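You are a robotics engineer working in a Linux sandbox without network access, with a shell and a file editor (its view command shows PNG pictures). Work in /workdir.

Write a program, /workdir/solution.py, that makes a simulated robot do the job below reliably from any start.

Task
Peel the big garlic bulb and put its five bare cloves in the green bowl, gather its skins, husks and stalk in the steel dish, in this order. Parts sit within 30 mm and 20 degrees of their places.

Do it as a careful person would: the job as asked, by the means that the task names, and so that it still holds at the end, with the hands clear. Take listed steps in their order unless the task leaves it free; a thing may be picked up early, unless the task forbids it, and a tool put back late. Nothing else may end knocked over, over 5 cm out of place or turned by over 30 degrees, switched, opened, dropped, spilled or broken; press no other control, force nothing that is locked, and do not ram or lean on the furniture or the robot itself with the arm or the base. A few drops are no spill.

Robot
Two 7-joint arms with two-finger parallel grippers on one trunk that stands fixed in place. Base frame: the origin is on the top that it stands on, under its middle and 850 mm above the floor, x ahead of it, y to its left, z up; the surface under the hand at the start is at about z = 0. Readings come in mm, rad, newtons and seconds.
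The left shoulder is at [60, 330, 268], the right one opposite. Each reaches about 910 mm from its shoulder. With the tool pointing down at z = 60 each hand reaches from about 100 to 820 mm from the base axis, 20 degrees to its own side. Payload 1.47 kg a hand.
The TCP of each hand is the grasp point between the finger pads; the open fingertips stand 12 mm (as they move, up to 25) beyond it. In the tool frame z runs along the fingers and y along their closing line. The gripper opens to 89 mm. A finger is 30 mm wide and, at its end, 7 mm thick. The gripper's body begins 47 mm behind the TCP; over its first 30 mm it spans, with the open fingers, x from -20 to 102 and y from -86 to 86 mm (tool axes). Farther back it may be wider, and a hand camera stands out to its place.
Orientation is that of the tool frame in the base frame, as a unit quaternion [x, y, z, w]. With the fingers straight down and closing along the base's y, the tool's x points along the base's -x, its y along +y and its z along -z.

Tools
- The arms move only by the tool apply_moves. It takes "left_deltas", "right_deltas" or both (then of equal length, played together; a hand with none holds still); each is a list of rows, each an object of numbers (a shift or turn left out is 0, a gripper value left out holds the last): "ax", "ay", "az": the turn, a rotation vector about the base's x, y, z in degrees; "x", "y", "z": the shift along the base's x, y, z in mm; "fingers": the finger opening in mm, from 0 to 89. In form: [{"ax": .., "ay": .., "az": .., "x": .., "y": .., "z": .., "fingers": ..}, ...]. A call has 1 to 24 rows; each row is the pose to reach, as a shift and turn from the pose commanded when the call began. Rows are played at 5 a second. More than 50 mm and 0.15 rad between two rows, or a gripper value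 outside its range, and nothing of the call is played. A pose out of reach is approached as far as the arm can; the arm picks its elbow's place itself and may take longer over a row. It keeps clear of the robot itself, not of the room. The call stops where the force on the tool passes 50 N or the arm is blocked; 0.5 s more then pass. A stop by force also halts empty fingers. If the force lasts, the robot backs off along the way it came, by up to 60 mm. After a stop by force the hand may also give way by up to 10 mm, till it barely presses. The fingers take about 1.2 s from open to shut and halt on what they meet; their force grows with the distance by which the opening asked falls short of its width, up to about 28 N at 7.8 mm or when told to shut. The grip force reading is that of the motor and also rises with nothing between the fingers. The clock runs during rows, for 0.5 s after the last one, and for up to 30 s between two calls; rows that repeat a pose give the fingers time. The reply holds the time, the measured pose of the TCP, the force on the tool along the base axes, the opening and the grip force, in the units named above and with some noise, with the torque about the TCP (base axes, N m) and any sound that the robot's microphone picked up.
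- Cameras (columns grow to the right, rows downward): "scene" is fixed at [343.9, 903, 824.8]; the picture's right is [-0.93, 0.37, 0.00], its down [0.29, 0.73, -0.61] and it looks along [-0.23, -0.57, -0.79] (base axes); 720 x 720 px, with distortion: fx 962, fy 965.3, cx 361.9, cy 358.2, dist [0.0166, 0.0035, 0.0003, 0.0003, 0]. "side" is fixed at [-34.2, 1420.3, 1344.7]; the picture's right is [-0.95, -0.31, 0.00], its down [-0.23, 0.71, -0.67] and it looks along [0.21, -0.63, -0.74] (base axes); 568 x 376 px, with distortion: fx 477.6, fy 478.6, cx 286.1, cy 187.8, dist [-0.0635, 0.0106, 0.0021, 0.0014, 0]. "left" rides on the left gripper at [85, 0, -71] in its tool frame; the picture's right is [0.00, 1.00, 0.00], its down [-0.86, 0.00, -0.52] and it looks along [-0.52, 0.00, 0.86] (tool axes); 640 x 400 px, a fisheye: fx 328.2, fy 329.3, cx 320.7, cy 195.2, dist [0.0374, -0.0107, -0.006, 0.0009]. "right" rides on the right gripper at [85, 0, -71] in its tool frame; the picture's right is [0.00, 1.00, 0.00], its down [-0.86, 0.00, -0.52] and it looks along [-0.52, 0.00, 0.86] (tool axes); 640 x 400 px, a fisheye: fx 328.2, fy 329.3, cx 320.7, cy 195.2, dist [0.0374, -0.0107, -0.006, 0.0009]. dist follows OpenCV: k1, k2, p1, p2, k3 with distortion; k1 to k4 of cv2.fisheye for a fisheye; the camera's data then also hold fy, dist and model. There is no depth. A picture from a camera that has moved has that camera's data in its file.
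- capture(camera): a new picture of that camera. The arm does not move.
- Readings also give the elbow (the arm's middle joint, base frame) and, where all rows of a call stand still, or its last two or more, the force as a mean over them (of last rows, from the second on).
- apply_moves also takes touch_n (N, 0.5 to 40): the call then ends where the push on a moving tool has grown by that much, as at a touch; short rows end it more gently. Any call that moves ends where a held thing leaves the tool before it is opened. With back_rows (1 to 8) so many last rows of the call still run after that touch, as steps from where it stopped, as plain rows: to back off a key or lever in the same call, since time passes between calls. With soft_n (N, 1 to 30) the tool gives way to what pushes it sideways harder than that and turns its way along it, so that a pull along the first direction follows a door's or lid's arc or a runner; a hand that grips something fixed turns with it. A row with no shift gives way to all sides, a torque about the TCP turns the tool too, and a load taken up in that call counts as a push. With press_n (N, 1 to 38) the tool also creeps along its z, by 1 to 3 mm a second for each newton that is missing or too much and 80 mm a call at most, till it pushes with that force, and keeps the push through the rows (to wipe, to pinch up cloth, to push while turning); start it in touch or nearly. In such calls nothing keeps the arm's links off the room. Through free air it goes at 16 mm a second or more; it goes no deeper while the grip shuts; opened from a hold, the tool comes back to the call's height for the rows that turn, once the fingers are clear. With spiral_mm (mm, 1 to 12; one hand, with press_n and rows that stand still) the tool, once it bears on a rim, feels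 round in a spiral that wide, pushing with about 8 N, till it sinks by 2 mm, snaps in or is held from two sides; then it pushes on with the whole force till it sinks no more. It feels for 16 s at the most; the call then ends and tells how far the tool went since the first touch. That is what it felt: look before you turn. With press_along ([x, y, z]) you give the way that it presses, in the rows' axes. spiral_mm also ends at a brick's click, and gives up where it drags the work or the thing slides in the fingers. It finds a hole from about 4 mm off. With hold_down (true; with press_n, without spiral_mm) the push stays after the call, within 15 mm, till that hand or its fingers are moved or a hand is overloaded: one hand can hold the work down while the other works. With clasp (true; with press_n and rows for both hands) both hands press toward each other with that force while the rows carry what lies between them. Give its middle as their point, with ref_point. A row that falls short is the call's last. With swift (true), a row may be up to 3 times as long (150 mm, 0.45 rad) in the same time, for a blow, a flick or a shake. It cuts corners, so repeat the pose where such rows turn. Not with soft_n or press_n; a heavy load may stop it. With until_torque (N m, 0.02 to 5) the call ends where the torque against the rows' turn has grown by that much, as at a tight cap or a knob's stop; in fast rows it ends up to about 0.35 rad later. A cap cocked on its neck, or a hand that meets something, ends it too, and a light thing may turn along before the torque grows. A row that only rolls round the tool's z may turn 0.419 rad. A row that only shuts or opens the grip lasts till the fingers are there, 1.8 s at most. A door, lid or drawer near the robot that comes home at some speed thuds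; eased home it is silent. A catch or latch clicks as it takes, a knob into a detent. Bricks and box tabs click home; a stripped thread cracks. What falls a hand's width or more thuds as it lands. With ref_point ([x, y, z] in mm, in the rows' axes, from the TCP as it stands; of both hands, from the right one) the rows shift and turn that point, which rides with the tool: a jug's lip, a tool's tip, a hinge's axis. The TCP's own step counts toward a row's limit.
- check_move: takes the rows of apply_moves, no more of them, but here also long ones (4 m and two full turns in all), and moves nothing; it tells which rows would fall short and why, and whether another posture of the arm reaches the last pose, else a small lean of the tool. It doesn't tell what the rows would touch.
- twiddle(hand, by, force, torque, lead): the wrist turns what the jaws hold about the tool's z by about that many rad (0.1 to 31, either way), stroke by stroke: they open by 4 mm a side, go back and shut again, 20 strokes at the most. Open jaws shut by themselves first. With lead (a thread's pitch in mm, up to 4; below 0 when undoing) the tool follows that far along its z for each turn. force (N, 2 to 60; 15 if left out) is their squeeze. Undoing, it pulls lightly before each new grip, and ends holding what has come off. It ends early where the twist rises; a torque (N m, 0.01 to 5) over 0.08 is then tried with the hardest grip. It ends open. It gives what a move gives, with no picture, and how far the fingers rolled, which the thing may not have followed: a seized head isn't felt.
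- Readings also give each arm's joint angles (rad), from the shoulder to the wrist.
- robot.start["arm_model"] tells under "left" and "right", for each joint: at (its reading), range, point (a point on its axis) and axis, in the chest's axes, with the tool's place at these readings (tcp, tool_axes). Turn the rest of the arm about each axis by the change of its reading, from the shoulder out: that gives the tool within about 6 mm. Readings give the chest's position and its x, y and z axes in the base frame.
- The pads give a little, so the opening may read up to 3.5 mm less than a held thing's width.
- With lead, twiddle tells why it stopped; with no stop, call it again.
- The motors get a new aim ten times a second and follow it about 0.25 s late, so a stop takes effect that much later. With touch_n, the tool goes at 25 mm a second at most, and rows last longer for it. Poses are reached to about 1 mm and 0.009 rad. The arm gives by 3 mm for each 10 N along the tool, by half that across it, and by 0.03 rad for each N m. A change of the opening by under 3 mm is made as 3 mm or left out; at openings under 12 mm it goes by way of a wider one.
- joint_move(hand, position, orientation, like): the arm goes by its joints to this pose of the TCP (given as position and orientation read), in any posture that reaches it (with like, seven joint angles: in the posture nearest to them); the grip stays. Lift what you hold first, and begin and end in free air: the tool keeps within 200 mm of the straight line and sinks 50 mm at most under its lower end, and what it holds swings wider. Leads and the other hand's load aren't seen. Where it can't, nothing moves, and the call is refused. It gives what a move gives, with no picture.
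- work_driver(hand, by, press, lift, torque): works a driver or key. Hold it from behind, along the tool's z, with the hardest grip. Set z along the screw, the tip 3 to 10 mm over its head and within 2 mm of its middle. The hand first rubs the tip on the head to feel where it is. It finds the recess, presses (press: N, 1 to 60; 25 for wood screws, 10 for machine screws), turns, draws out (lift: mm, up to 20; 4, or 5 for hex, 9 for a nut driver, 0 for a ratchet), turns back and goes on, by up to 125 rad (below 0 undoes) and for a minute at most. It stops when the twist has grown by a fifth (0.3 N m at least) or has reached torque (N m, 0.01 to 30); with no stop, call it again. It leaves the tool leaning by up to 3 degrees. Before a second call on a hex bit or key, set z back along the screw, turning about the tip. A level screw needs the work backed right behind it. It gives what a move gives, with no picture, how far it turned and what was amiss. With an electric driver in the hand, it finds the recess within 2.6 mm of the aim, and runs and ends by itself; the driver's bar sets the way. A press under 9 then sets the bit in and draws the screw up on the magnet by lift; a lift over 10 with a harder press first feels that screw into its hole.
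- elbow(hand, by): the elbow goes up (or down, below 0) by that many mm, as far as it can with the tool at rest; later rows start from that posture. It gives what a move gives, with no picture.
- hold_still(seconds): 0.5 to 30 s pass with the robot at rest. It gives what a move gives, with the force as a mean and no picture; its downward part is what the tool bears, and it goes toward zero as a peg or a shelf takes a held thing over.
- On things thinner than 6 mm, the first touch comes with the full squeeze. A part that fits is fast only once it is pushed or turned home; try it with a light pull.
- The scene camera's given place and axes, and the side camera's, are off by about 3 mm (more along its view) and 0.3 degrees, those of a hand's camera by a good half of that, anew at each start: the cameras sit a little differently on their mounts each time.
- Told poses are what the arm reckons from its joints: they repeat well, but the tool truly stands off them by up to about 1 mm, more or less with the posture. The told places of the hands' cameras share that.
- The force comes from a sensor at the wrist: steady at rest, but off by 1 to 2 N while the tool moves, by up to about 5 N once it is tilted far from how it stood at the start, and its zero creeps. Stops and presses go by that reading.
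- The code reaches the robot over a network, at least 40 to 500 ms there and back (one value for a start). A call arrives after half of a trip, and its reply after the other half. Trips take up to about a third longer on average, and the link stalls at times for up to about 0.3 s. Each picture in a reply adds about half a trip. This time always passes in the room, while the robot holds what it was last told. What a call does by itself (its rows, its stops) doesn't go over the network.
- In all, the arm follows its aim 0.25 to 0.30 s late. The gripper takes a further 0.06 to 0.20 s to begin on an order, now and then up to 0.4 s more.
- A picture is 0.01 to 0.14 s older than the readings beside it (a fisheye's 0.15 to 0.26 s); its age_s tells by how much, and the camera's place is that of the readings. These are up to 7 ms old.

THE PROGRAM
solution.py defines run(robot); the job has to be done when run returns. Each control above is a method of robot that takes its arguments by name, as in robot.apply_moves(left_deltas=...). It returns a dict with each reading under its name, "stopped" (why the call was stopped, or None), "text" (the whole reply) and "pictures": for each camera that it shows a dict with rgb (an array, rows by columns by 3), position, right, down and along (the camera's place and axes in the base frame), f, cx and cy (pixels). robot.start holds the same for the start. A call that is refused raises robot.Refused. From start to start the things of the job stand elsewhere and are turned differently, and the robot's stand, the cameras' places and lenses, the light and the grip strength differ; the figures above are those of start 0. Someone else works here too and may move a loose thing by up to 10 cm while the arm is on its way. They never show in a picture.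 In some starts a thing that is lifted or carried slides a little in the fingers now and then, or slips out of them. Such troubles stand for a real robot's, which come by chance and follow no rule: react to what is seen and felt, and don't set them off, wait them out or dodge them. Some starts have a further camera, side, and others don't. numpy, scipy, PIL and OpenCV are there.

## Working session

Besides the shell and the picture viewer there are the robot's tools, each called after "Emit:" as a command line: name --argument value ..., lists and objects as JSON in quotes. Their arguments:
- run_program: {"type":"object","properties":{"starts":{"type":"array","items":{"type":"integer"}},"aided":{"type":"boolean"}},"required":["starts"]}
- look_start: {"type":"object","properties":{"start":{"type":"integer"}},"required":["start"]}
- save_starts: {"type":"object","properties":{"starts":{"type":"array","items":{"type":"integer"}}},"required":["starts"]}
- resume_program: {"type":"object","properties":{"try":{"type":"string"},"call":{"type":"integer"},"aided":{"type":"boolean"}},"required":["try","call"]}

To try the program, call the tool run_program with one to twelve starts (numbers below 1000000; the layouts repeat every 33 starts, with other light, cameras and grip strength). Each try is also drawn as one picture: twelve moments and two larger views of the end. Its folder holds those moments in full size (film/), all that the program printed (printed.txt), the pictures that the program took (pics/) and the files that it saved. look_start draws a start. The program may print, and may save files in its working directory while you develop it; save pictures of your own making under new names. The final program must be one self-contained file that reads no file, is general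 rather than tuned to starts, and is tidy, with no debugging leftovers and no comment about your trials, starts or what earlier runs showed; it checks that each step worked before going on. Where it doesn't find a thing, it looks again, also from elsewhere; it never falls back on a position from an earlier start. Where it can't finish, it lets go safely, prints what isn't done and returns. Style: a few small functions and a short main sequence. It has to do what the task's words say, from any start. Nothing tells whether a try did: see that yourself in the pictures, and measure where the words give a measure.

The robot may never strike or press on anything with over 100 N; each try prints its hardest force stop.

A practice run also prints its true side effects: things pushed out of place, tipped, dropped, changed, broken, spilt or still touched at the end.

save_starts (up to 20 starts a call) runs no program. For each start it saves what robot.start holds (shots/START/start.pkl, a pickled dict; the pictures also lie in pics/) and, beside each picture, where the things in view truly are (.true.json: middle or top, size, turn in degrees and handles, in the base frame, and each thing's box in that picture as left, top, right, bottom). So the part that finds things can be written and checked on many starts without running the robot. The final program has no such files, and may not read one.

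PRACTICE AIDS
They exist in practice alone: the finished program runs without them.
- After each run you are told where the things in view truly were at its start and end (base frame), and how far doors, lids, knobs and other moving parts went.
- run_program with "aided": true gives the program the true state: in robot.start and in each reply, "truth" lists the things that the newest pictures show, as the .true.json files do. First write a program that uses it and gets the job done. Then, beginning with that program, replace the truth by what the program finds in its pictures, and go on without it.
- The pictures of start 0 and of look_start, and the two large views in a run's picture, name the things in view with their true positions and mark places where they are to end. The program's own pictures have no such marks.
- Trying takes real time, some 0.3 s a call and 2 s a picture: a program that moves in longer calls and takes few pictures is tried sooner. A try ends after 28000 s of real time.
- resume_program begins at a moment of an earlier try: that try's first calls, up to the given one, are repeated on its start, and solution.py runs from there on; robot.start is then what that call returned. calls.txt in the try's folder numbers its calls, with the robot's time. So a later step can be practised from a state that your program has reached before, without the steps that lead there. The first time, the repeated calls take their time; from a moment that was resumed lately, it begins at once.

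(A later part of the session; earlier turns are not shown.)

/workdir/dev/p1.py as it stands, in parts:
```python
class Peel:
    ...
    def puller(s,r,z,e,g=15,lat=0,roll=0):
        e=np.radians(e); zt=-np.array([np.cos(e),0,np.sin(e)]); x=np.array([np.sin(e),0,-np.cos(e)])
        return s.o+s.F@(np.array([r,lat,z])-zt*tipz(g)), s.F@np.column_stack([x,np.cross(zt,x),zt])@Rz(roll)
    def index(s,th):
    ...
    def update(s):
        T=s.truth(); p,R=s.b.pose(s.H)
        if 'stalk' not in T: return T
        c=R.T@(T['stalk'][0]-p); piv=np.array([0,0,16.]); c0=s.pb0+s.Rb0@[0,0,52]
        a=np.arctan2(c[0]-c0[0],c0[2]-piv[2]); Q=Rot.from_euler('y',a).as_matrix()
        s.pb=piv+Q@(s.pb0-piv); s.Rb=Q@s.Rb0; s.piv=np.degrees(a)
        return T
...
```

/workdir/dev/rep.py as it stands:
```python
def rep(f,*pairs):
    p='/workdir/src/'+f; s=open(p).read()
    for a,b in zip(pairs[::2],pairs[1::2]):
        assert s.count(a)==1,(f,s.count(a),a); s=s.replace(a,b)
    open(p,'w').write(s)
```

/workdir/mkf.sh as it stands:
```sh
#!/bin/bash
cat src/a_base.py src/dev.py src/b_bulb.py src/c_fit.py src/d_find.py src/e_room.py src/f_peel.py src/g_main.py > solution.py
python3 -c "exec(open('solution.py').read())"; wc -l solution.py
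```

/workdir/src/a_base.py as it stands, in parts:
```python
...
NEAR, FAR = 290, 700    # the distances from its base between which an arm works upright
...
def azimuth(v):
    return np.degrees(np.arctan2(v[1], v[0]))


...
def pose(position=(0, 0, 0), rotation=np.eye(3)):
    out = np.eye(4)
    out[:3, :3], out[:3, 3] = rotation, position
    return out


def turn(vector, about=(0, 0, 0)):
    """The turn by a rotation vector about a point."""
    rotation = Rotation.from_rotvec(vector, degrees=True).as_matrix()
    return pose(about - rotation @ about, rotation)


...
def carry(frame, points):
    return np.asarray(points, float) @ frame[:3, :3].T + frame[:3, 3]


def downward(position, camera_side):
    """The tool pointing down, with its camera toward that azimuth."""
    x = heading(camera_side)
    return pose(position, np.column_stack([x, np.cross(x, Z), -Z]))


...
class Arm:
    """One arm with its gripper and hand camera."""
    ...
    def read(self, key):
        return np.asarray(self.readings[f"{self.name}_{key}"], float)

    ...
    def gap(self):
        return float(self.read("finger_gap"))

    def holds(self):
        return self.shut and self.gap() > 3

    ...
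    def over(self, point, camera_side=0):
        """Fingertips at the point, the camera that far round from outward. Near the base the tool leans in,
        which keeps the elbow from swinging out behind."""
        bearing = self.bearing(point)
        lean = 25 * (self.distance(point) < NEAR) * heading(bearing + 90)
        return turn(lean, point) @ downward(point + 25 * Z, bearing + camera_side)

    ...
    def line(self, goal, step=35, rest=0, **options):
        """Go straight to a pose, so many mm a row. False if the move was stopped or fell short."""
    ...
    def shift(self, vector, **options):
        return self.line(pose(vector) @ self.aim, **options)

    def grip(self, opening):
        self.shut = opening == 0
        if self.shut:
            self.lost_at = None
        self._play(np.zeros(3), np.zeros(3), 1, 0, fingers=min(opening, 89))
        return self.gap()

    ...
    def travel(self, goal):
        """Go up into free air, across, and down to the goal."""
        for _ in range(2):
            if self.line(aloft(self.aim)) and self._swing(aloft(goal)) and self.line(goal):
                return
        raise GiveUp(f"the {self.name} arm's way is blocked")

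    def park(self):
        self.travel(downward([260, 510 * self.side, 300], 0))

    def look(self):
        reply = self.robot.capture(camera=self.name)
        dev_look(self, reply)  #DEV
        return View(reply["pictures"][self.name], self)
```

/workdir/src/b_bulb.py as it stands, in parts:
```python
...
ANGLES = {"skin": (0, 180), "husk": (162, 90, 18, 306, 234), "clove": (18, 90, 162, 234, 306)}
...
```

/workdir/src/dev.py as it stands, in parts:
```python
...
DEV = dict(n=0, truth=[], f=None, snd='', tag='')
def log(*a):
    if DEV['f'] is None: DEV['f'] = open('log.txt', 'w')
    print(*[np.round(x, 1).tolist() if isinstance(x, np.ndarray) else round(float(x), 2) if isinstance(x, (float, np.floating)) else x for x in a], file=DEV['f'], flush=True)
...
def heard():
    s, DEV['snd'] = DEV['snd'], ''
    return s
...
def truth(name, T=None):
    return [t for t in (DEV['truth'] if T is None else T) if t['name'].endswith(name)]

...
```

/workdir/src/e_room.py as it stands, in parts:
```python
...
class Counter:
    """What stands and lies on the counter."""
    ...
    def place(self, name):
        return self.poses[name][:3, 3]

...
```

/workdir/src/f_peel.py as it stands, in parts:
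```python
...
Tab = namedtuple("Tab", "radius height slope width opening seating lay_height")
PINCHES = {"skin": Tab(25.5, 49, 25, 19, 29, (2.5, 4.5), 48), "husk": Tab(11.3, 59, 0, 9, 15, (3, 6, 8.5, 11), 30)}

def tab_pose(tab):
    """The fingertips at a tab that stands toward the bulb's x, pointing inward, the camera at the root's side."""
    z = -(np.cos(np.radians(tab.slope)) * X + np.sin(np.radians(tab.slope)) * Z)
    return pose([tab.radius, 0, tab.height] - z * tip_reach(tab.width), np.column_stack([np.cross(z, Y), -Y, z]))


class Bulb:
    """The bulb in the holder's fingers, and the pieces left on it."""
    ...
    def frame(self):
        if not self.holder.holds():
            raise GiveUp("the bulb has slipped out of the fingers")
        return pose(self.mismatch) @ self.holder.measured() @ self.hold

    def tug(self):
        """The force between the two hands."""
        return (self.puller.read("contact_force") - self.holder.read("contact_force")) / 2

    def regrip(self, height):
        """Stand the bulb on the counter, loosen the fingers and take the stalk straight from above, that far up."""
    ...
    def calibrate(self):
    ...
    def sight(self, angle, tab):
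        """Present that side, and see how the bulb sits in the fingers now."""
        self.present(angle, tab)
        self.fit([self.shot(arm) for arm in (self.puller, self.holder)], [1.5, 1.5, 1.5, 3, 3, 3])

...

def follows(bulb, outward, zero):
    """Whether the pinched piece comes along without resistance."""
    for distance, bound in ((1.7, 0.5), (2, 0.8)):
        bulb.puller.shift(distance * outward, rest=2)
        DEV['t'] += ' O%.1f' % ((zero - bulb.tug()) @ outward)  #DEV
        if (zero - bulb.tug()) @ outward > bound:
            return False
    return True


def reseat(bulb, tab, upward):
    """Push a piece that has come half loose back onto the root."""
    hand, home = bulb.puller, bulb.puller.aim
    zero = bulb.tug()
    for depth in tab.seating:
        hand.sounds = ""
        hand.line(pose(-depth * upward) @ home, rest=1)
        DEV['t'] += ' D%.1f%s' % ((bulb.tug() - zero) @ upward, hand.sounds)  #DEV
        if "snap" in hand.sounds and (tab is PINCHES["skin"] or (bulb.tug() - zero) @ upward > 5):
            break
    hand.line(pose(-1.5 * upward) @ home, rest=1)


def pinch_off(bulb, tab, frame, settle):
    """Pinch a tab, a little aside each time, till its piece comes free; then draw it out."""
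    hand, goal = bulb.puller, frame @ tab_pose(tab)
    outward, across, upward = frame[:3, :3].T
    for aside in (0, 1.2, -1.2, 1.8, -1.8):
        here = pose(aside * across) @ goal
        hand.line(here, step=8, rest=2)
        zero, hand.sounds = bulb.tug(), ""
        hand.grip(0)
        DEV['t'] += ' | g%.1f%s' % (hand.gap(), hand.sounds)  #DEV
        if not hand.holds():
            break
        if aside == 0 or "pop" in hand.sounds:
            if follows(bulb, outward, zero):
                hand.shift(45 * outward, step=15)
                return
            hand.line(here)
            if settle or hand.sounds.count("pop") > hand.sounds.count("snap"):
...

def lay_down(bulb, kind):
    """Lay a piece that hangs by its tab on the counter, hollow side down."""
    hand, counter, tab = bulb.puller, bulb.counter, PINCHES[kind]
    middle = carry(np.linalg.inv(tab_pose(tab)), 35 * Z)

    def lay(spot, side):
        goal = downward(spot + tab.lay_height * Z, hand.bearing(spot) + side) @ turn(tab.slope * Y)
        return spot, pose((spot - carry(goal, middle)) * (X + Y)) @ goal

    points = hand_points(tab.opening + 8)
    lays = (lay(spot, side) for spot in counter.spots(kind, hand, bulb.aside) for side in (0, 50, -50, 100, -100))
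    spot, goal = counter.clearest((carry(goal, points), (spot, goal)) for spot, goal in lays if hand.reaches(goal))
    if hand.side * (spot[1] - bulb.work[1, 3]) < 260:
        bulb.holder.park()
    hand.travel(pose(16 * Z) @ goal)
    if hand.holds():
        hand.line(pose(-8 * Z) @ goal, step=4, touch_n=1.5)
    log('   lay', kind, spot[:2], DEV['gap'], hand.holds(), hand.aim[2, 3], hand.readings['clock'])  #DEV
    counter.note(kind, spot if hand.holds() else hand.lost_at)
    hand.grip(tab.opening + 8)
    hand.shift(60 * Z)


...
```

```bash
cd /workdir && for r in $(seq 25 58); do f=runs/0${r}_start9/log.txt; [ -f $f ] || f=runs/0${r}_start9/printed.txt; echo "== $r"; grep -v "^ *~\|^index\|^ *{" $f | cut -c1-210 | head -2; done 2>/dev/null
```

```text
== 25
pull ['pop']
touch r t 60.1 p [459.9, -109.7, 67.3] e [0.0, 0.0, 0.0] F [0.6, 0.6, -1.2] M [0.01, 0.09, 0.03] gap 18.9 gf 28.0  stopped in row 14 (right hand): the force on the tool changed by as much as was asked; the comm
== 26
at r t 115.1 p [361.1, -11.5, 95.8] e [1.1, -0.3, -0.0] F [0.8, 1.2, -2.0] M [0.1, 0.09, 0.06] gap 13.2 gf 0.1 [0.209, 0.031, 0.422, 2.567, 1.552, 0.599, 0.819]  
grip r t 117.0 p [361.0, -11.5, 95.7] e [1.0, -0.3, -0.1] F [0.8, 1.3, -2.0] M [0.1, 0.09, 0.07] gap 8.8 gf 27.5   ['pop']
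== 27
[-0.5  0.8 -0.1] [0.6 0.2 0.2] [-0.1  0.3  0.2] []
[1.  0.6 0. ] [1.4 0.  0.4] [-1.9  1.2  1.3] []
== 28
start r e[-0.5 0.8 -0.1] F[-0.1 0.3 0.2] M[0.0 -0.01 -0.01] l e[0.6 0.2 0.2] F[0.1 -0.7 0.0] M[0.03 0.01 -0.02] 18.9  
1 r e[-0.3 0.7 -0.2] F[0.1 -0.1 0.1] M[0.0 -0.05 -0.07] l e[0.4 0.2 0.0] F[0.0 -0.3 0.2] M[0.03 0.07 0.03] 18.9  
== 29
lateral
6.6 r e[0.1 0.3 0.1] F[0.5 -1.0 -0.2] M[0.01 -0.01 0.02] l e[-0.6 0.4 0.5] F[-0.5 1.1 0.4] M[0.0 -0.01 0.01] 24.4  
== 30
2 r e[-0.3 0.7 0.2] F[0.3 0.5 0.3] M[0.0 0.0 -0.01] l e[0.5 0.3 0.1] F[0.1 -0.7 -0.1] M[0.02 0.04 -0.0] 18.9 ['pop, pop'] 
4 r e[-0.4 0.6 -0.4] F[0.3 -0.1 0.3] M[-0.0 -0.01 -0.01] l e[0.5 0.4 0.1] F[0.1 -0.4 -0.1] M[0.07 0.06 -0.0] 18.9 ['snap'] 
== 31
down
2.5 r e[0.4 0.1 0.1] F[0.3 -0.5 1.5] M[0.0 0.04 -0.04] l e[0.0 0.3 -0.1] F[-0.2 0.5 -1.4] M[-0.04 0.12 0.01] 0.0  
== 32
at r t 200.5 p [363.1, -33.4, 66.1] e [1.1, -0.0, -0.3] F [1.0, 1.1, -2.3] M [0.17, 0.1, 0.1] gap 34.0 gf 0.0 [0.183, 0.129, 0.339, 2.587, 1.662, 0.695, 2.147]  
grip r e[0.9 1.5 1.3] F[3.4 -1.1 3.2] M[0.04 0.2 -0.02] l e[-0.7 0.7 -0.2] F[-2.9 1.5 -3.0] M[-0.05 0.22 0.03] 15.5  
== 33
go right [ 0.   -0.56 -0.    2.53  0.56  1.22  1.36] 0.0
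go left [ 1.11 -0.24  0.    2.43  0.    0.95 -1.82] 0.0
== 34
== 35
grip   d   0.0   0.3   0.0 | w   0.0   0.0   0.0 | F  -0.1   0.6  -0.0 | M -0.00 -0.01 -0.01
== 36
0      d  -0.1   0.6   0.1 | w   0.0   0.0   0.0 | F  -0.1   0.6  -0.0 | M -0.00 -0.01 -0.01
1      d  -0.4   0.5   0.3 | w  -0.1  -0.7  -0.1 | F  -0.1   0.4   0.4 | M  0.01  0.02 -0.04
== 37
0      d  -0.1   0.6   0.1 | w   0.0   0.0   0.0 | F  -0.1   0.6  -0.0 | M -0.00 -0.01 -0.01
1      d  -0.1   0.6   0.1 | w   0.0   0.0   0.0 | F  -0.2   0.5   0.2 | M  0.01 -0.04 -0.04
== 38
0      d  -0.1   0.6   0.1 | w   0.0   0.0   0.0 | F  -0.1   0.6  -0.0 | M -0.00 -0.01 -0.01
1      d  -0.0   0.6  -0.1 | w   0.5   0.3   0.1 | F  -0.0   0.2   0.0 | M -0.04 -0.01 -0.00
== 39
(8, 0, 6) d   8.1   0.4   5.7 | w   0.1   0.0  -0.1 | F  -0.2   0.0  -0.0 | M -0.00  0.02 -0.02
    cl 21,0,31 t28 y180 | cl 6,15,26 t30 y180 | cl -14,-12,26 t30 y180 | hu 23,0,44 t29 y-180 | hu 7,16,38 t30 y180 | hu -15,13,38 t30 y180 | hu -15,-13,38 t30 y180 | st -1,0,52 t30 y180
== 40
(0, 0, 2) d   0.1   0.5   0.9 | w   0.0  -0.1  -0.1 | F   0.9   0.1  -0.8 | M  0.00 -0.08 -0.06
    cl 14,0,26 t30 y-180 | cl 5,15,27 t30 y180 | cl -16,-11,27 t30 y180 | hu 16,0,39 t30 y-180 | hu 6,16,38 t30 y-180 | hu -16,13,38 t30 y180 | hu -16,-12,38 t30 y180 | st -1,1,52 t30 y180
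== 41
(0, 0, 2) d   0.1   0.4   1.0 | w   0.0  -0.1  -0.1 | F   0.6   0.1  -1.5 | M  0.01 -0.08 -0.05
(0, 0, 2.8) d   0.7   1.0   1.1 | w  -0.1  -0.2  -0.0 | F   0.7   0.0  -2.2 | M -0.00 -0.12 -0.04
== 42
 0.7  0.0 d  -0.1   0.6   0.1 | w   0.0   0.0   0.0 | F  -0.2   0.7   0.1 | M -0.01 -0.04  0.00
 1.4  0.0 d   0.7   0.6  -0.0 | w   0.0   0.0   0.0 | F  -1.8   0.6   0.3 | M -0.00  0.03 -0.04
== 43
 0.0 -0.6  0.0 d  -0.1   0.6   0.1 | w   0.0   0.0   0.0 | F  -0.1   0.7   0.1 | M -0.01  0.00  0.00
 0.0 -1.2  0.0 d   0.3   0.3  -0.1 | w   0.1   0.0  -0.1 | F  -0.1   2.3  -0.3 | M  0.02  0.02 -0.02
== 44
 0.0  0.6  0.0 d  -0.2   0.7   0.0 | w  -0.0  -0.1   0.1 | F   0.6  -0.1  -0.0 | M -0.01  0.00  0.02
 0.0  1.2  0.0 d   0.5   1.0  -0.3 | w  -0.0  -0.1   0.1 | F   0.7  -1.2   0.7 | M -0.04  0.01  0.02
== 45
(0, 0, 2) d   0.1   0.5   0.9 | w   0.0  -0.1  -0.1 | F   0.9   0.1  -0.8 | M  0.00 -0.08 -0.06
(0, 0, 1.2) d   0.2   0.6   0.9 | w   0.0  -0.1  -0.1 | F   1.0  -0.1  -0.5 | M -0.01 -0.06 -0.05
== 46
(0, 0, 2) d   0.1   0.4   1.0 | w   0.0  -0.1  -0.1 | F   0.6   0.1  -1.5 | M  0.01 -0.08 -0.05
(0, 0, 1.2) d   0.3   0.6   1.0 | w   0.0  -0.1  -0.1 | F   0.5   0.2  -1.0 | M -0.00 -0.07 -0.04
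== 47
(0, 0, 2) d   0.1   0.4   1.0 | w   0.0  -0.1  -0.1 | F   0.6   0.1  -1.5 | M  0.01 -0.08 -0.05
(0, 0, 0) d   0.3   0.4   0.9 | w  -0.0  -0.1  -0.1 | F   1.0  -0.2   0.2 | M -0.01 -0.04 -0.04
== 48
(0, 0, 2) d   0.1   0.5   0.9 | w   0.0  -0.1  -0.1 | F   0.9   0.1  -0.8 | M  0.00 -0.08 -0.06
(0, 0, -1.2) d   0.6   1.0   0.7 | w   0.0   0.1  -0.1 | F   0.8  -0.8   2.5 | M -0.02  0.03 -0.03
== 49
(0, 0, 2) d   0.1   0.4   1.0 | w   0.0  -0.1  -0.1 | F   0.6   0.1  -1.5 | M  0.01 -0.08 -0.05
(-1.2, 0, 1) d   0.1   0.6   0.9 | w  -0.1  -0.1   0.0 | F   1.6  -0.7  -0.3 | M -0.01 -0.06 -0.03
== 50
 0.0  1.1 d   0.2  -0.5   0.3 | F   0.1   0.9  -0.6 | M  0.02 -0.04 -0.05
 0.0  1.8 d   0.6  -0.3   0.1 | F  -0.4   1.0  -1.4 | M  0.01 -0.08 -0.05
== 51
 0.0  1.1 d  -0.2  -0.1   0.8 | F   0.7   0.4  -0.6 | M -0.00 -0.01  0.01
 0.0  1.8 d   0.3   0.0   0.9 | F   1.2   0.1  -0.5 | M -0.01 -0.05 -0.03
== 52
(0, 0, 0) d   0.0   0.0   0.0 | F   0.1  -0.2   0.1 | M  0.01  0.01 -0.00
(2, 0, 0) d   2.1  -0.1  -0.0 | F  -0.2  -0.2   0.1 | M  0.02  0.00 -0.03
== 53
pre3  (3,0,0)[-2.7 0.2 0.9] (3,0,1.5)[-2.8 0.8 -1.2] (3,0,2.5)[-0.7 -0.2 0.6]POP, POP (6,0,1)[-2.2 -0.2 2.3] {cl 17,0,28 t28 | hu 20,0,40 t28 | st 1,0,52 t31}
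   reseat  (0,0,-10)[-1.0 -1.0 9.7]SNAP F9.7 relax [-1.6  1.  -0.1] {cl 9,1,27 t24 | hu 11,1,38 t24 | st -4,1,53 t24}
== 54
T0  (120,0,40)[-0.2 -0.3 -0.0]POP {cl 130,1,67 t23 | hu 132,1,78 t23 | st 1,0,52 t32}
T1  gap8.8 ['pop'] (100,0,80)[-0.1 0.0 -0.1]POP {hu 117,-3,118 t31 | st 0,-1,52 t31}
== 55
skin0  gap0.0 [][-0.1 -0.  -0. ] open[] gap0.0 [][-0.1 -0.   0. ] open[] gap0.0 [][-0.1  0.2  0.2] open[] gap0.0 [][-0.  -0.1  0.2] open[] gap0.0 [][0.  0.1 0.1] open[] gap0.0 [][0.1 0.1 0.2] (50,0,0)[-0.0 -0.1
skin180  gap0.0 [][0.  0.1 0. ] open[] gap0.0 [][ 0.  -0.  -0.1] open[] gap0.0 [][ 0.  0. -0.] open[] gap0.0 [][0.1 0.  0.1] open[] gap0.0 [][-0.1 -0.1  0.1] open[] gap0.0 [][-0.1  0.2 -0.2] (50,0,0)[-0.1 -0.1 
== 56
skin0  gap18.9 ['pop'][-0.   0.6  0.2] (50,0,0)[-0.0 0.0 0.1]
skin180  gap18.9 ['pop'][-0.   0.   0.2] (50,0,0)[0.4 -0.1 -0.0]
== 57
husk162  gap8.8 [][-0.1 -0.   0. ] open['snap'] gap8.8 ['pop'][0.1 0.7 0.1] (40,0,0)[-0.0 0.1 -0.0]
husk90  gap8.8 ['pop'][-0.3  0.4  0.4] (40,0,0)[-0.4 -0.1 0.2]
== 58
clove234 (10, 26.5, 0)  in[-0.   0.  -0.1] gap21.2 [][ 0.4 -0.  -0.5] (15,0,15)[-0.1 -0.0 0.0]POP, POP, POP gap18.9 (40,0,15)[0.1 0.1 0.0] gap18.9 {cl 55,0,43 t41 | st 3,3,53 t36}
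clove306 (11.5, 26.5, 15)  in[ 2.1 -0.1 -0.6] gap25.6 [][ 1.  -0.2  2.8] (15,0,15)[0.9 -1.4 -7.9] gap20.8 (40,0,15)[-0.2 -0.4 0.0]POP gap0.0 {cl 10,-2,26 t51 | st 11,-7,55 t51}
```

```bash
cd /workdir && for r in 40 42 43 46 49 50; do f=runs/0${r}_start9/log.txt; echo "== $r"; sed -e 's/  */ /g' -e 's/| M[^P S\[]*\( -\?[0-9.]*\)\{3\}//' -e 's/ y-\?180//g' $f | grep -v "^ *~\|^index" | cut -c1-110 | head -18; done 2>/dev/null; sed -e 's/  */ /g' runs/053_start9/log.txt | cut -c1-260
```

```text
== 40
(0, 0, 2) d 0.1 0.5 0.9 | w 0.0 -0.1 -0.1 | F 0.9 0.1 -0.8 
 cl 14,0,26 t30 | cl 5,15,27 t30 | cl -16,-11,27 t30 | hu 16,0,39 t30 | hu 6,16,38 t30 | hu -16,13,38 t30 | hu
(0, 0, 4) d 0.7 0.4 1.2 | w -0.0 -0.3 -0.1 | F 0.9 0.7 -3.5 
 cl 14,0,27 t30 | cl 5,15,27 t30 | cl -15,-11,28 t30 | hu 15,0,40 t30 | hu 6,16,39 t30 | hu -16,13,39 t30 | hu
(0, 0, 8) d 0.2 0.4 6.7 | w -0.2 0.1 -0.0 | F 0.6 -0.0 -1.9 
 cl 13,0,32 t29 | cl 5,15,27 t30 | cl -14,-11,27 t30 | hu 16,0,46 t30 | hu 6,16,39 t30 | hu -16,14,39 t30 | hu
(6, 0, 8) d 5.4 0.9 8.0 | w -0.1 0.3 0.0 | F 0.1 -0.2 -0.7 
 cl 19,1,33 t29 | cl 5,15,27 t30 | cl -15,-12,26 t30 | hu 21,0,46 t30 | hu 6,16,38 t30 | hu -16,13,38 t30 | hu
(20, 0, 8) d 20.2 0.5 8.1 | w -0.2 0.3 0.1 | F -0.0 -0.2 0.0 
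 cl 33,1,33 t29 | cl 5,15,27 t30 | cl -15,-12,26 t30 | hu 35,0,46 t30 | hu 6,16,38 t30 | hu -16,13,38 t30 | hu
== 42
 0.7 0.0 d -0.1 0.6 0.1 | w 0.0 0.0 0.0 | F -0.2 0.7 0.1 
 1.4 0.0 d 0.7 0.6 -0.0 | w 0.0 0.0 0.0 | F -1.8 0.6 0.3 
 1.4 0.6 d 0.6 0.6 0.0 | w 0.0 0.0 0.0 | F -1.4 0.5 0.1 
 1.4 1.2 d 0.6 0.8 0.0 | w 0.0 0.0 0.0 | F -1.6 0.9 -1.0 
 1.4 1.8 d 1.0 0.8 1.0 | w 0.0 0.0 0.0 | F -0.8 -0.1 0.3 
 2.4 2.0 d 1.2 0.9 1.1 | w 0.0 -0.1 -0.1 | F -0.9 0.2 -0.5 
 3.4 1.7 d 1.7 0.8 1.2 | w 0.0 0.0 0.0 | F -2.4 0.4 -0.5 
 2.9 1.3 d 1.9 0.9 1.3 | w 0.0 0.0 0.0 | F -2.8 0.0 -0.4 
 2.4 1.0 d 1.6 0.8 1.2 | w 0.0 0.0 0.0 | F -2.1 0.1 -0.1 
 1.9 1.0 d 1.5 0.8 1.2 | w 0.0 0.0 0.0 | F -1.7 -0.1 0.8 
 1.4 1.5 d 1.4 0.8 1.2 | w 0.0 0.0 0.0 | F -1.0 0.1 0.6 
 2.4 1.9 d 1.4 0.8 1.3 | w 0.0 -0.1 -0.1 | F -1.1 0.3 -0.6 
 3.4 1.5 d 2.1 0.8 1.2 | w 0.0 0.1 -0.1 | F -2.8 -0.2 0.4 
 2.9 1.8 d 1.9 0.8 1.3 | w 0.0 0.0 0.0 | F -2.3 0.1 -0.0 
 2.4 1.8 d 2.0 0.8 1.2 | w 0.0 0.0 0.0 | F -2.0 0.0 0.3 
 1.9 1.9 d 1.6 0.8 1.3 | w 0.0 0.0 0.0 | F -1.6 0.0 0.1 
 1.4 2.0 d 1.4 0.8 1.3 | w 0.0 0.0 0.0 | F -1.2 -0.0 0.1 
 2.4 2.1 d 1.5 0.8 1.3 | w 0.0 -0.1 -0.1 | F -1.1 0.2 -0.8 
== 43
 0.0 -0.6 0.0 d -0.1 0.6 0.1 | w 0.0 0.0 0.0 | F -0.1 0.7 0.1 
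 0.0 -1.2 0.0 d 0.3 0.3 -0.1 | w 0.1 0.0 -0.1 | F -0.1 2.3 -0.3 
 0.0 -1.8 0.0 d 0.4 0.1 0.0 | w 0.1 0.0 -0.1 | F -0.2 2.5 -0.2 
 0.0 -2.4 0.0 d 0.4 -0.1 0.0 | w -0.0 0.0 -0.2 | F -0.1 3.0 -0.4 
 0.0 -3.0 0.0 d 0.5 -0.3 -0.2 | w -0.0 0.0 -0.2 | F -0.1 3.3 -0.6 
 0.0 -3.6 0.0 d 0.3 -0.4 0.1 | w 0.1 -0.1 -0.4 | F 0.1 4.1 -0.9 
 1.0 -3.6 0.0 d 0.8 -4.1 -0.6 | w 0.0 0.0 0.0 | F -0.2 -0.1 0.1 
 2.5 -3.6 0.0 d 2.5 -2.9 0.2 | w 0.0 0.0 0.0 | F -0.2 -0.2 0.2 
 4.5 -3.6 0.0 d 5.0 -2.6 -0.5 | w 0.0 0.0 0.0 | F -0.1 -0.1 0.2 
 7.5 -3.6 0.0 d 7.3 -3.6 -0.8 | w 0.0 0.0 0.0 | F -0.2 -0.1 0.2 
12.5 -3.6 0.0 d 12.9 -3.2 -0.9 | w 0.0 0.0 0.0 | F -0.4 -0.2 -0.0 
22.5 -3.6 0.0 d 23.1 -3.0 -0.8 | w 0.0 0.0 0.0 | F -0.3 -0.1 0.4 
 cl 37,-3,26 t30 | cl 6,15,26 t30 | cl -15,-12,26 t30 | hu 38,-3,38 t30 | hu 6,16,38 t30 | hu -15,13,37 t30 | 
== 46
(0, 0, 2) d 0.1 0.4 1.0 | w 0.0 -0.1 -0.1 | F 0.6 0.1 -1.5 
(0, 0, 1.2) d 0.3 0.6 1.0 | w 0.0 -0.1 -0.1 | F 0.5 0.2 -1.0 
 cl 14,0,26 t30 | cl 5,15,27 t30 | cl -15,-12,26 t30 | hu 16,0,39 t30 | hu 6,16,38 t30 | hu -16,13,39 t30 | hu
open d 0.2 0.6 1.0 | w -0.3 0.3 0.0 | F -0.1 -0.1 0.1 
 cl 14,0,26 t30 | cl 6,15,26 t30 | cl -15,-12,26 t30 | hu 16,0,39 t30 | hu 6,16,38 t30 | hu -16,13,38 t30 | hu
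 cl 14,0,26 t30 | cl 6,15,26 t30 | cl -15,-12,26 t30 | hu 16,0,39 t30 | hu 6,16,38 t30 | hu -16,13,38 t30 | hu
 cl 1,-14,27 t30 y90 | cl 12,15,27 t30 y90 | cl -12,15,27 t30 y90 | hu -0,-16,40 t30 y91 | hu 16,-6,38 t30 y90
 cl -14,1,26 t30 y0 | cl 15,13,26 t30 y0 | hu -16,1,39 t30 y0 | hu -6,-15,38 t30 y0 | hu 16,-12,38 t30 y0 | hu
== 49
(0, 0, 2) d 0.1 0.4 1.0 | w 0.0 -0.1 -0.1 | F 0.6 0.1 -1.5 
(-1.2, 0, 1) d 0.1 0.6 0.9 | w -0.1 -0.1 0.0 | F 1.6 -0.7 -0.3 
(-2.4, 0, 1) d -1.0 0.9 0.8 | w 0.0 -0.1 -0.1 | F 2.1 -0.4 -0.1 
(-3.6, 0, 1) d -2.3 0.7 0.5 | w 0.0 -0.1 -0.1 | F 2.3 -0.2 -0.1 
(-4.8, 0, 1) d -3.3 0.8 0.4 | w 0.0 -0.1 -0.1 | F 2.7 -0.3 -0.2 
(-4.8, 0, -0.5) d -3.1 1.1 0.2 | w 0.0 0.0 0.0 | F 2.2 -0.4 1.4 
(-3, 0, -0.5) d -2.9 0.7 0.4 | w 0.1 0.0 -0.1 | F 0.8 0.3 1.6 
(-1.5, 0, -0.5) d -2.1 0.5 -0.1 | w -0.1 0.2 -0.0 | F -1.2 0.0 2.8 
(0, 0, -0.5) d -1.0 1.0 -0.3 | w 0.0 0.4 -0.1 | F -1.9 -0.4 2.6 
(1.5, 0, -0.5) d -0.4 1.0 -0.3 | w 0.0 0.3 -0.1 | F -2.5 -0.0 2.4 
(3, 0, -0.5) d 0.2 0.9 -0.2 | w 0.0 0.3 -0.1 | F -3.3 0.3 1.9 
(4.5, 0, -0.5) d 5.8 1.0 -1.5 | w -0.1 0.1 -0.2 | F -0.1 -0.2 0.1 
(6, 0, -0.5) d 6.9 0.9 -0.6 | w -0.1 0.2 -0.0 | F -0.4 -0.1 0.2 
(9, 0, -0.5) d 9.3 1.2 -1.0 | w -0.1 0.2 -0.0 | F -0.4 -0.0 0.0 
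(20, 0, -0.5) d 20.4 0.5 -1.4 | w -0.1 0.2 -0.0 | F -0.2 -0.1 -0.0 
 cl 31,0,24 t25 | cl 2,15,26 t26 | cl -18,-11,27 t26 | hu 34,0,37 t26 | hu 3,16,38 t26 | hu -18,13,39 t26 | hu
== 50
 0.0 1.1 d 0.2 -0.5 0.3 | F 0.1 0.9 -0.6 
 0.0 1.8 d 0.6 -0.3 0.1 | F -0.4 1.0 -1.4 
 0.0 2.5 d 0.3 0.6 1.9 | F -0.3 0.3 0.7 
 0.0 3.2 d 0.6 -0.2 2.8 | F -1.2 0.9 -0.0 
 0.0 3.9 d 0.6 -0.1 2.9 | F -1.3 0.9 -0.8 
 0.0 4.6 d 0.6 -0.1 3.1 | F -1.2 0.6 -0.9 
 0.0 5.3 d 1.1 0.1 3.3 | F -1.1 0.6 -1.6 
 0.0 6.0 d 0.6 -0.4 3.6 | F -0.9 1.5 -3.0 
 0.0 2.0 d 0.5 -0.4 2.9 | F -0.9 0.3 0.6 
 0.0 -2.0 d 0.9 0.3 0.8 | F -1.1 -0.4 3.8 
 0.0 -6.0 d 0.7 0.6 -0.5 | F -1.1 -1.3 6.9 
 0.0 -8.5 d 0.4 0.9 -0.8 | F -1.1 -1.1 8.4 
 0.0 -9.7 d 0.2 0.8 -1.0 | F -1.3 -1.2 9.4 
 2.0 -10.2 d 0.6 1.0 -1.0 | F -2.9 -1.6 10.4 
 4.0 -9.9 d 1.2 0.7 -1.1 | F -4.8 -0.8 9.8 
 6.0 -10.1 d 1.7 0.7 -0.9 | F -6.4 -0.7 10.4 
 8.0 -9.8 d 2.0 0.7 -1.1 | F -7.2 -0.8 10.2 
10.0 -9.6 d 2.6 0.6 -0.9 | F -8.8 -0.3 10.1 
 ~ 120.3 pop, pop
pre3 (3,0,0)[-2.7 0.2 0.9] (3,0,1.5)[-2.8 0.8 -1.2] (3,0,2.5)[-0.7 -0.2 0.6]POP, POP (6,0,1)[-2.2 -0.2 2.3] {cl 17,0,28 t28 | hu 20,0,40 t28 | st 1,0,52 t31}
 ~ 128.7 snap
 reseat (0,0,-10)[-1.0 -1.0 9.7]SNAP F9.7 relax [-1.6 1. -0.1] {cl 9,1,27 t24 | hu 11,1,38 t24 | st -4,1,53 t24}
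pre4 (4.2,0,0)[-1.6 0.1 0.4] (4.2,0,1.5)[0.1 0.1 0.0] (4.2,0,2.5)[-0.2 -0.1 -0.1] (7,0,1)[-0.0 -0.2 0.1] {cl 14,1,28 t21 | hu 17,1,39 t21 | st -3,0,52 t24}
 reseat F4.7 relax [ 0. 0. -1.5] {cl -5,-3,30 t6 | hu 2,-2,40 t6}
fastL (8,0,0)[-0.1 -0.2 -0.2] {cl 3,-3,31 t6 | hu 9,-2,40 t6}
 reseat F4.0 relax [ 0. 0. -1.5] {hu 1,-3,40 t10}
lat (0,-3,0)[-0.1 -0.2 -0.0] (0,-3,1.8)[-0.1 -0.2 -0.0] (5,-3,1)[-0.2 -0.3 -0.1] {hu 6,-6,41 t10}
 reseat F0.1 relax [ 0. 0. -1.5] {hu 2,-3,39 t11}
```

```bash
cd /workdir && cat dev/rep.py && python3 - <<'E'
exec(open('/workdir/dev/rep.py').read())
s=open('src/f_peel.py').read()
a=s.index('def follows('); b=s.index('def lay_down(')
new='''def follows(bulb, outward, zero):
    """Whether the pinched piece comes along. The pull is kept too weak to break a clove off."""
    for distance in (0.5, 0.35, 0.35, 0.35, 0.35, 0.5, 0.6, 0.8):
        bulb.puller.shift(distance * outward, rest=1)
        DEV['t'] += ' %.1f' % ((zero - bulb.tug()) @ outward)  #DEV
        if (zero - bulb.tug()) @ outward > 0.7:
            return False
    return True


def reseat(bulb, tab, upward):
    """Push a piece that has come half loose back onto the root."""
    hand, home = bulb.puller, bulb.puller.aim
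    zero = bulb.tug()
    for depth in tab.seating:
        hand.sounds = ""
        hand.line(pose(-depth * upward) @ home, rest=1)
        push = (bulb.tug() - zero) @ upward
        DEV['t'] += ' D%.1f%s' % (push, hand.sounds)  #DEV
        if push > 13 or "snap" in hand.sounds and (tab is PINCHES["skin"] or push > 5):
            break
    hand.line(pose(-push / 4 * upward) @ home, rest=1)


def pinch_off(bulb, tab, frame, settle):
    """Pinch a tab off centre, which jolts its piece loose, till that comes free; then draw it out."""
    hand, goal = bulb.puller, frame @ tab_pose(tab)
    outward, across, upward = frame[:3, :3].T
    hand.sounds = ""
    for aside in (1.5, -1.5, 2, -2):
        here = pose(aside * across) @ goal
        hand.line(here, step=8, rest=2)
        zero = bulb.tug()
        hand.grip(0)
        DEV['t'] += ' | g%.1f%s v%.1f' % (hand.gap(), heard(), (bulb.tug() - zero) @ across)  #DEV
        if not hand.holds():
            break
        if follows(bulb, outward, zero):
            hand.shift(45 * outward, step=15)
            return
        DEV['t'] += heard()  #DEV
        hand.line(here)
        DEV['t'] += ' B' + heard()  #DEV
        if settle or hand.sounds.count("pop") > hand.sounds.count("snap"):
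            reseat(bulb, tab, upward)
            heard()  #DEV
            break
        hand.grip(tab.opening)
        DEV['t'] += ' o' + heard()  #DEV
    hand.grip(tab.opening)
    hand.line(goal @ pose(-45 * Z), step=15)


'''
s=s[:a]+new+s[b:]
s=s.replace("15, (3, 6, 8.5, 11), 30)","15, (3, 6, 8, 10, 12, 14, 16), 30)")
open('src/f_peel.py','w').write(s)
E
cat > src/y1.py <<'E'
def state(bulb):
    inv = np.linalg.inv(bulb.frame()); out = ''
    for k in ('skin', 'husk', 'clove'):
        o = []
        for t in truth(k):
            if 'big' not in t['name'] and k != 'husk': continue
            d = carry(inv, t['centre'])
            if np.hypot(*d[:2]) < 26 and 15 < d[2] < 45: o.append('%d' % (azimuth(d) % 360) + ('^' if d[2] > {'husk': 39.3, 'clove': 27.5, 'skin': 99}[k] else ''))
            elif t['centre'][2] > 50: o.append('H')
        if k != 'skin' or o: out += ' %s:%s' % (k[0], ','.join(sorted(o)))
    return out
def run(robot):
    readings = dict(robot.start); counter = Counter([Arm(robot, n, readings) for n in ("left", "right")])
    T = {t['name']: t for t in robot.start['truth']}
    for arm in sorted(counter.arms, key=lambda arm: -arm.side * arm.aim[1, 3]): arm.park()
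    if any(n not in T for n in ('big garlic stalk', 'bowl', 'steel dish')):
        for arm in counter.arms:
            arm.travel(downward([350, 200 * arm.side, 330], 0)); arm.look(); T.update({t['name']: t for t in DEV['truth']}); arm.park()
    for n, m in (('bulb', 'big garlic stalk'), ('bowl', 'bowl'), ('dish', 'steel dish')):
        counter.poses[n] = pose(np.array(T[m]['centre']) * (1, 1, 0)) @ turn(T[m]['yaw'] * Z)
    hand = min(counter.arms, key=lambda a: a.distance(counter.place('bulb'))); standing = counter.poses['bulb']; hand.grip(36)
    counter.boards.append(standing[:3, 3]); near = hand.distance(standing[:3, 3]) < NEAR
    goal = hand.over(carry(standing, 78 * Z)); hand.travel(pose(35 * Z) @ goal); hand.line(goal, step=8, rest=1); hand.grip(0)
    bulb = Bulb(counter, hand, standing); hand.shift(60 * Z, step=15)
    if near: bulb.regrip(103)
    bulb.calibrate(); P = bulb.puller; i = 0
    for kind in ('skin', 'husk'):
        for angle in ANGLES[kind]:
            tab = PINCHES[kind]
            for attempt in range(4):
                DEV['tag'] = 'aim-%s-%d' % (kind, angle); DEV['t'] = ''
                bulb.sight(angle, tab); before = state(bulb); P.grip(tab.opening)
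                pinch_off(bulb, tab, bulb.frame() @ turn(angle * Z), settle=attempt % 2 == 1)
                if P.holds() and kind == 'husk': P.look()
                log(kind, angle, before if attempt else '', DEV['t'], P.holds(), heard(), state(bulb) if P.holds() and kind == 'husk' else '')
                if P.holds():
                    bulb.left[kind].remove(angle); i += 1
                    P.line(pose([-10 * i, 90 * P.side, 30]) @ P.aim); P.grip(tab.opening + 10); P.shift(0 * Z, rest=1); heard(); P.line(pose([10 * i, -80 * P.side, -25]) @ P.aim)
                    break
                if 'g0.0' in DEV['t'] and attempt: bulb.left[kind].remove(angle); break
    log('END', readings['clock'])
E
cat > mky.sh <<'E'
#!/bin/bash
cat src/a_base.py src/dev.py src/b_bulb.py src/c_fit.py src/d_find.py src/e_room.py src/f_peel.py src/g_main.py src/$1.py > solution.py
python3 -c "exec(open('solution.py').read())"; wc -l solution.py
E
chmod +x mky.sh; ./mky.sh y1
```

```text
def rep(f,*pairs):
    p='/workdir/src/'+f; s=open(p).read()
    for a,b in zip(pairs[::2],pairs[1::2]):
        assert s.count(a)==1,(f,s.count(a),a); s=s.replace(a,b)
    open(p,'w').write(s)
1187 solution.py
```

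Emit:
run_program --starts '[5,19,2]' --aided true

```text
start 5: the program ran to its end; ended at 271 s after 219 calls; force stops 0; side effects: big garlic is still touched; picture: runs/084_start5/film.png
truly, at the start (base frame, mm): bowl middle [394.0, -206.0, 34.0], turned -1.0 degrees; steel dish middle [238.0, 82.0, 30.0], turned -112.0 degrees; purple garlic husk middle [185.0, -129.0, 38.0], turned -91.0 degrees; purple garlic husk middle [195.0, -114.0, 38.0], turned -90.0 degrees; purple garlic husk middle [186.0, -98.0, 38.0], turned -91.0 degrees; purple garlic husk middle [164.0, -100.0, 38.0], turned -91.0 degrees; purple garlic husk middle [164.0, -126.0, 38.0], turned -91.0 degrees; big garlic skin middle [178.0, -129.0, 32.0], turned -91.0 degrees; big garlic skin middle [179.0, -98.0, 32.0], turned -91.0 degrees; big garlic stalk middle [179.0, -113.0, 52.0], turned -91.0 degrees
truly, at the end (base frame, mm): bowl middle [394.0, -206.0, 34.0], turned -1.0 degrees; big garlic clove middle [340.0, -72.0, 105.0], turned -147.0 degrees; big garlic clove middle [357.0, -70.0, 106.0], turned -147.0 degrees; big garlic clove middle [364.0, -57.0, 113.0], turned -147.0 degrees; big garlic clove middle [349.0, -44.0, 121.0], turned -147.0 degrees; steel dish middle [238.0, 82.0, 30.0], turned -112.0 degrees; purple garlic husk middle [267.0, 117.0, 10.0], turned 67.0 degrees; purple garlic husk middle [266.0, 91.0, 15.0], turned -172.0 degrees; purple garlic husk middle [247.0, 107.0, 8.0], turned -146.0 degrees; purple garlic husk middle [283.0, 65.0, 27.0], turned 146.0 degrees; big garlic skin middle [368.0, 92.0, 14.0], turned -48.0 degrees; big garlic skin middle [399.0, 39.0, 14.0], turned 148.0 degrees; big garlic stalk middle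 [349.0, -73.0, 134.0], turned -147.0 degrees; little garlic board middle [179.0, -113.0, 4.0], turned -91.0 degrees

start 19: the program ran to its end; ended at 321 s after 200 calls; force stops 0; side effects: big garlic is still touched; picture: runs/084_start19/film.png
truly, at the start (base frame, mm): bowl middle [341.0, 126.0, 34.0], turned -14.0 degrees; steel dish middle [118.0, 529.0, 30.0], turned -118.0 degrees; purple garlic husk middle [227.0, 297.0, 38.0], turned -95.0 degrees; purple garlic husk middle [238.0, 312.0, 38.0], turned -95.0 degrees; purple garlic husk middle [230.0, 328.0, 38.0], turned -95.0 degrees; purple garlic husk middle [208.0, 328.0, 38.0], turned -96.0 degrees; purple garlic husk middle [206.0, 302.0, 38.0], turned -96.0 degrees; big garlic skin middle [220.0, 298.0, 32.0], turned -96.0 degrees; big garlic skin middle [223.0, 329.0, 32.0], turned -96.0 degrees; big garlic stalk middle [222.0, 313.0, 52.0], turned -96.0 degrees
truly, at the end (base frame, mm): bowl middle [341.0, 126.0, 34.0], turned -14.0 degrees; big garlic clove middle [357.0, -27.0, 106.0], turned 35.0 degrees; big garlic clove middle [341.0, -29.0, 107.0], turned 35.0 degrees; big garlic clove middle [335.0, -43.0, 115.0], turned 35.0 degrees; big garlic clove middle [350.0, -55.0, 121.0], turned 35.0 degrees; big garlic clove middle [368.0, -43.0, 114.0], turned 35.0 degrees; steel dish middle [118.0, 529.0, 30.0], turned -118.0 degrees; purple garlic husk middle [302.0, -185.0, 5.0], turned 139.0 degrees; purple garlic husk middle [260.0, -132.0, 9.0], turned -81.0 degrees; purple garlic husk middle [320.0, -190.0, 5.0], turned 174.0 degrees; purple garlic husk middle [291.0, -198.0, 10.0], turned -49.0 degrees; purple garlic husk middle [277.0, -184.0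, 12.0], turned 29.0 degrees; big garlic skin middle [368.0, -236.0, 14.0], turned -117.0 degrees; big garlic skin middle [361.0, -202.0, 17.0], turned 123.0 degrees; big garlic stalk middle [350.0, -27.0, 135.0], turned 35.0 degrees; little garlic board middle [222.0, 313.0, 4.0], turned -96.0 degrees

start 2: the program ran to its end; ended at 241 s after 193 calls; force stops 0; side effects: big garlic is still touched; picture: runs/084_start2/film.png
truly, at the start (base frame, mm): bowl middle [65.0, 171.0, 34.0], turned -107.0 degrees; steel dish middle [239.0, -269.0, 30.0], turned 11.0 degrees; purple garlic husk middle [146.0, -43.0, 38.0], turned 57.0 degrees; purple garlic husk middle [130.0, -51.0, 38.0], turned 57.0 degrees; purple garlic husk middle [129.0, -69.0, 38.0], turned 57.0 degrees; purple garlic husk middle [149.0, -79.0, 38.0], turned 57.0 degrees; purple garlic husk middle [163.0, -57.0, 38.0], turned 57.0 degrees; big garlic skin middle [152.0, -46.0, 32.0], turned 57.0 degrees; big garlic skin middle [135.0, -73.0, 32.0], turned 57.0 degrees; big garlic stalk middle [144.0, -60.0, 52.0], turned 57.0 degrees
truly, at the end (base frame, mm): bowl middle [65.0, 171.0, 34.0], turned -107.0 degrees; big garlic clove middle [336.0, -25.0, 104.0], turned -131.0 degrees; big garlic clove middle [352.0, -17.0, 101.0], turned -129.0 degrees; big garlic clove middle [355.0, -3.0, 108.0], turned -131.0 degrees; big garlic clove middle [338.0, 7.0, 114.0], turned -131.0 degrees; big garlic clove middle [323.0, -11.0, 111.0], turned -131.0 degrees; steel dish middle [239.0, -269.0, 30.0], turned 11.0 degrees; purple garlic husk middle [301.0, 75.0, 8.0], turned 175.0 degrees; purple garlic husk middle [433.0, 2.0, 6.0], turned -74.0 degrees;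 purple garlic husk middle [383.0, 57.0, 8.0], turned -79.0 degrees; purple garlic husk middle [290.0, 143.0, 15.0], turned 176.0 degrees; purple garlic husk middle [340.0, 92.0, 13.0], turned -113.0 degrees; big garlic skin middle [308.0, 203.0, 14.0], turned 118.0 degrees; big garlic skin middle [302.0, 170.0, 19.0], turned -65.0 degrees; big garlic stalk middle [345.0, -18.0, 132.0], turned -131.0 degrees; little garlic board middle [144.0, -60.0, 4.0], turned 57.0 degrees
```

```bash
cd /workdir && for d in runs/084*; do echo == $d; grep -v "fit" $d/log.txt | cut -c1-330; done
```

```text
== runs/084_start19
regrip 33.5 [219.8, 39.4, -8.1] 20.0
skin 0   | g18.7<pop> v-0.1 -0.1 0.0 0.3 0.2 0.3 0.3 0.2 0.2 True  
skin 180   | g18.7<pop> v-0.3 -0.4 -0.2 -0.2 -0.2 -0.3 -0.1 -0.2 -0.3 True  
husk 162   | g8.8<pop> v-0.1 0.2 0.3 0.2 0.4 0.2 0.3 0.2 0.6 True   h:225,28,309,95,H c:158,226,28,309,96
husk 90   | g8.8<pop> v0.1 0.2 0.2 0.1 0.1 0.3 0.1 0.1 0.1 True   h:225,28,313,H c:153,226,26,313,90
husk 18   | g8.8<pop> v-0.0 -0.0 -0.3 -0.1 0.0 -0.2 -0.2 -0.1 0.0 True   h:230,314,H c:149,232,24,315,86
husk 306   | g8.8<pop> v-0.1 -0.1 0.2 0.3 0.2 0.0 0.1 0.0 0.2 True   h:233,H c:156,19,235,312,84
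husk 234   | g8.8<pop> v-0.1 0.4 0.6 1.4 B D2.9 D5.3 D6.4snap False <pop> 
husk 234  h:229 c:161,19,230,304,92  | g8.8 v0.0 0.0 -0.0 0.0 0.1 -0.2 0.1 0.0 0.1 True   h:H c:161,227,23,304,92
END 320.4
== runs/084_start2
regrip 32.2 [349.5, -100.2, -8.2] 13.97
skin 0   | g18.4<pop> v-0.8 0.1 0.1 0.3 0.3 0.4 0.3 0.3 0.3 True  
skin 180   | g18.4<pop> v-0.4 -0.3 -0.3 -0.2 -0.4 -0.3 -0.4 -0.3 -0.1 True  
husk 162   | g8.8<pop> v-0.0 -0.1 0.1 0.6 0.5 0.6 1.6 B D3.0 D5.2 D7.1 D7.7 D2.8pop D0.5 D1.2 False <snap> 
husk 162  h:242,330^,38^ c:157^,243,332^,39^,96  | g0.0 v-0.2 False  
husk 90   | g0.0 v-0.1 False  
husk 90  h:237,320,35 c:102,162,322,34  | g0.0 v0.1 False  
husk 18   | g8.8<pop> v-0.0 -0.2 -0.1 -0.1 0.2 -0.0 -0.0 0.1 0.2 True   h:230,313,H c:157,24,313,95
husk 306   | g8.8<pop> v-0.2 -0.2 -0.1 -0.2 -0.1 0.1 0.2 0.0 0.2 True   h:225,H c:154,225,28,310,97
husk 234   | g8.8<pop> v-0.0 -0.2 -0.1 0.0 0.1 -0.2 -0.1 -0.1 0.2 True   h:H c:149^,229^,318^,31^,92
END 241.1
== runs/084_start5
regrip 29.9 [349.7, -60.2, -8.0] 17.26
skin 0   | g18.4<pop> v-0.1 0.1 0.5 0.5 1.3 B D1.8snap False  
skin 0  s:1,177 h:155,224,26,308,93 c:  | g18.4<pop> v-0.2 -0.1 0.1 0.1 0.1 -0.0 -0.1 0.0 -0.0 True  
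skin 180   | g18.4<pop> v-0.5 0.0 0.1 0.0 0.1 0.0 0.1 0.1 0.2 True  
husk 162   | g8.8<pop> v-0.1 -0.1 -0.0 -0.0 0.0 0.1 0.1 0.2 0.0 True   h:21,232,312,87,H c:157,233,85
  SHORT left 171.4 6.03 [348.7, -40.5, 151.7] [1.6, -0.1, -0.9, 2.6, 1.8, 0.7, 0.7]
  SHORT left 172.5 6.98 [348.7, -39.5, 150.0] [1.6, -0.0, -0.9, 2.6, 1.8, 0.8, 0.7]
  SHORT left 173.5 7.75 [348.7, -38.5, 148.3] [1.6, -0.0, -0.9, 2.6, 1.8, 0.8, 0.7]
husk 90   | g8.8<pop> v0.0 -0.0 0.1 1.2 B D2.3 D4.5 D5.7 D7.3 D7.7snap False  
husk 90  h:20,229,308,91 c:160,20,230,307,92  | g8.8<pop> v-0.0 -0.1 -0.1 0.1 0.1 0.1 0.1 0.2 -0.1 True   h:20,231,308,H c:160,23,230,307,92
husk 18   | g8.8<pop> v0.0 -0.0 0.2 0.1 0.2 0.1 0.3 0.2 0.2 True   h:224,307,H c:158,225,23,307,93
husk 306   | g8.8<pop> v-0.0 -0.0 -0.0 -0.0 -0.0 -0.0 0.0 0.1 -0.0 True <pop>  h:226,H c:156,228,28,92,H
husk 234   | g8.8<pop> v0.0 0.0 0.0 0.1 0.1 0.1 0.1 0.1 0.0 True   h:H c:155,23,231,86
END 271.1
```

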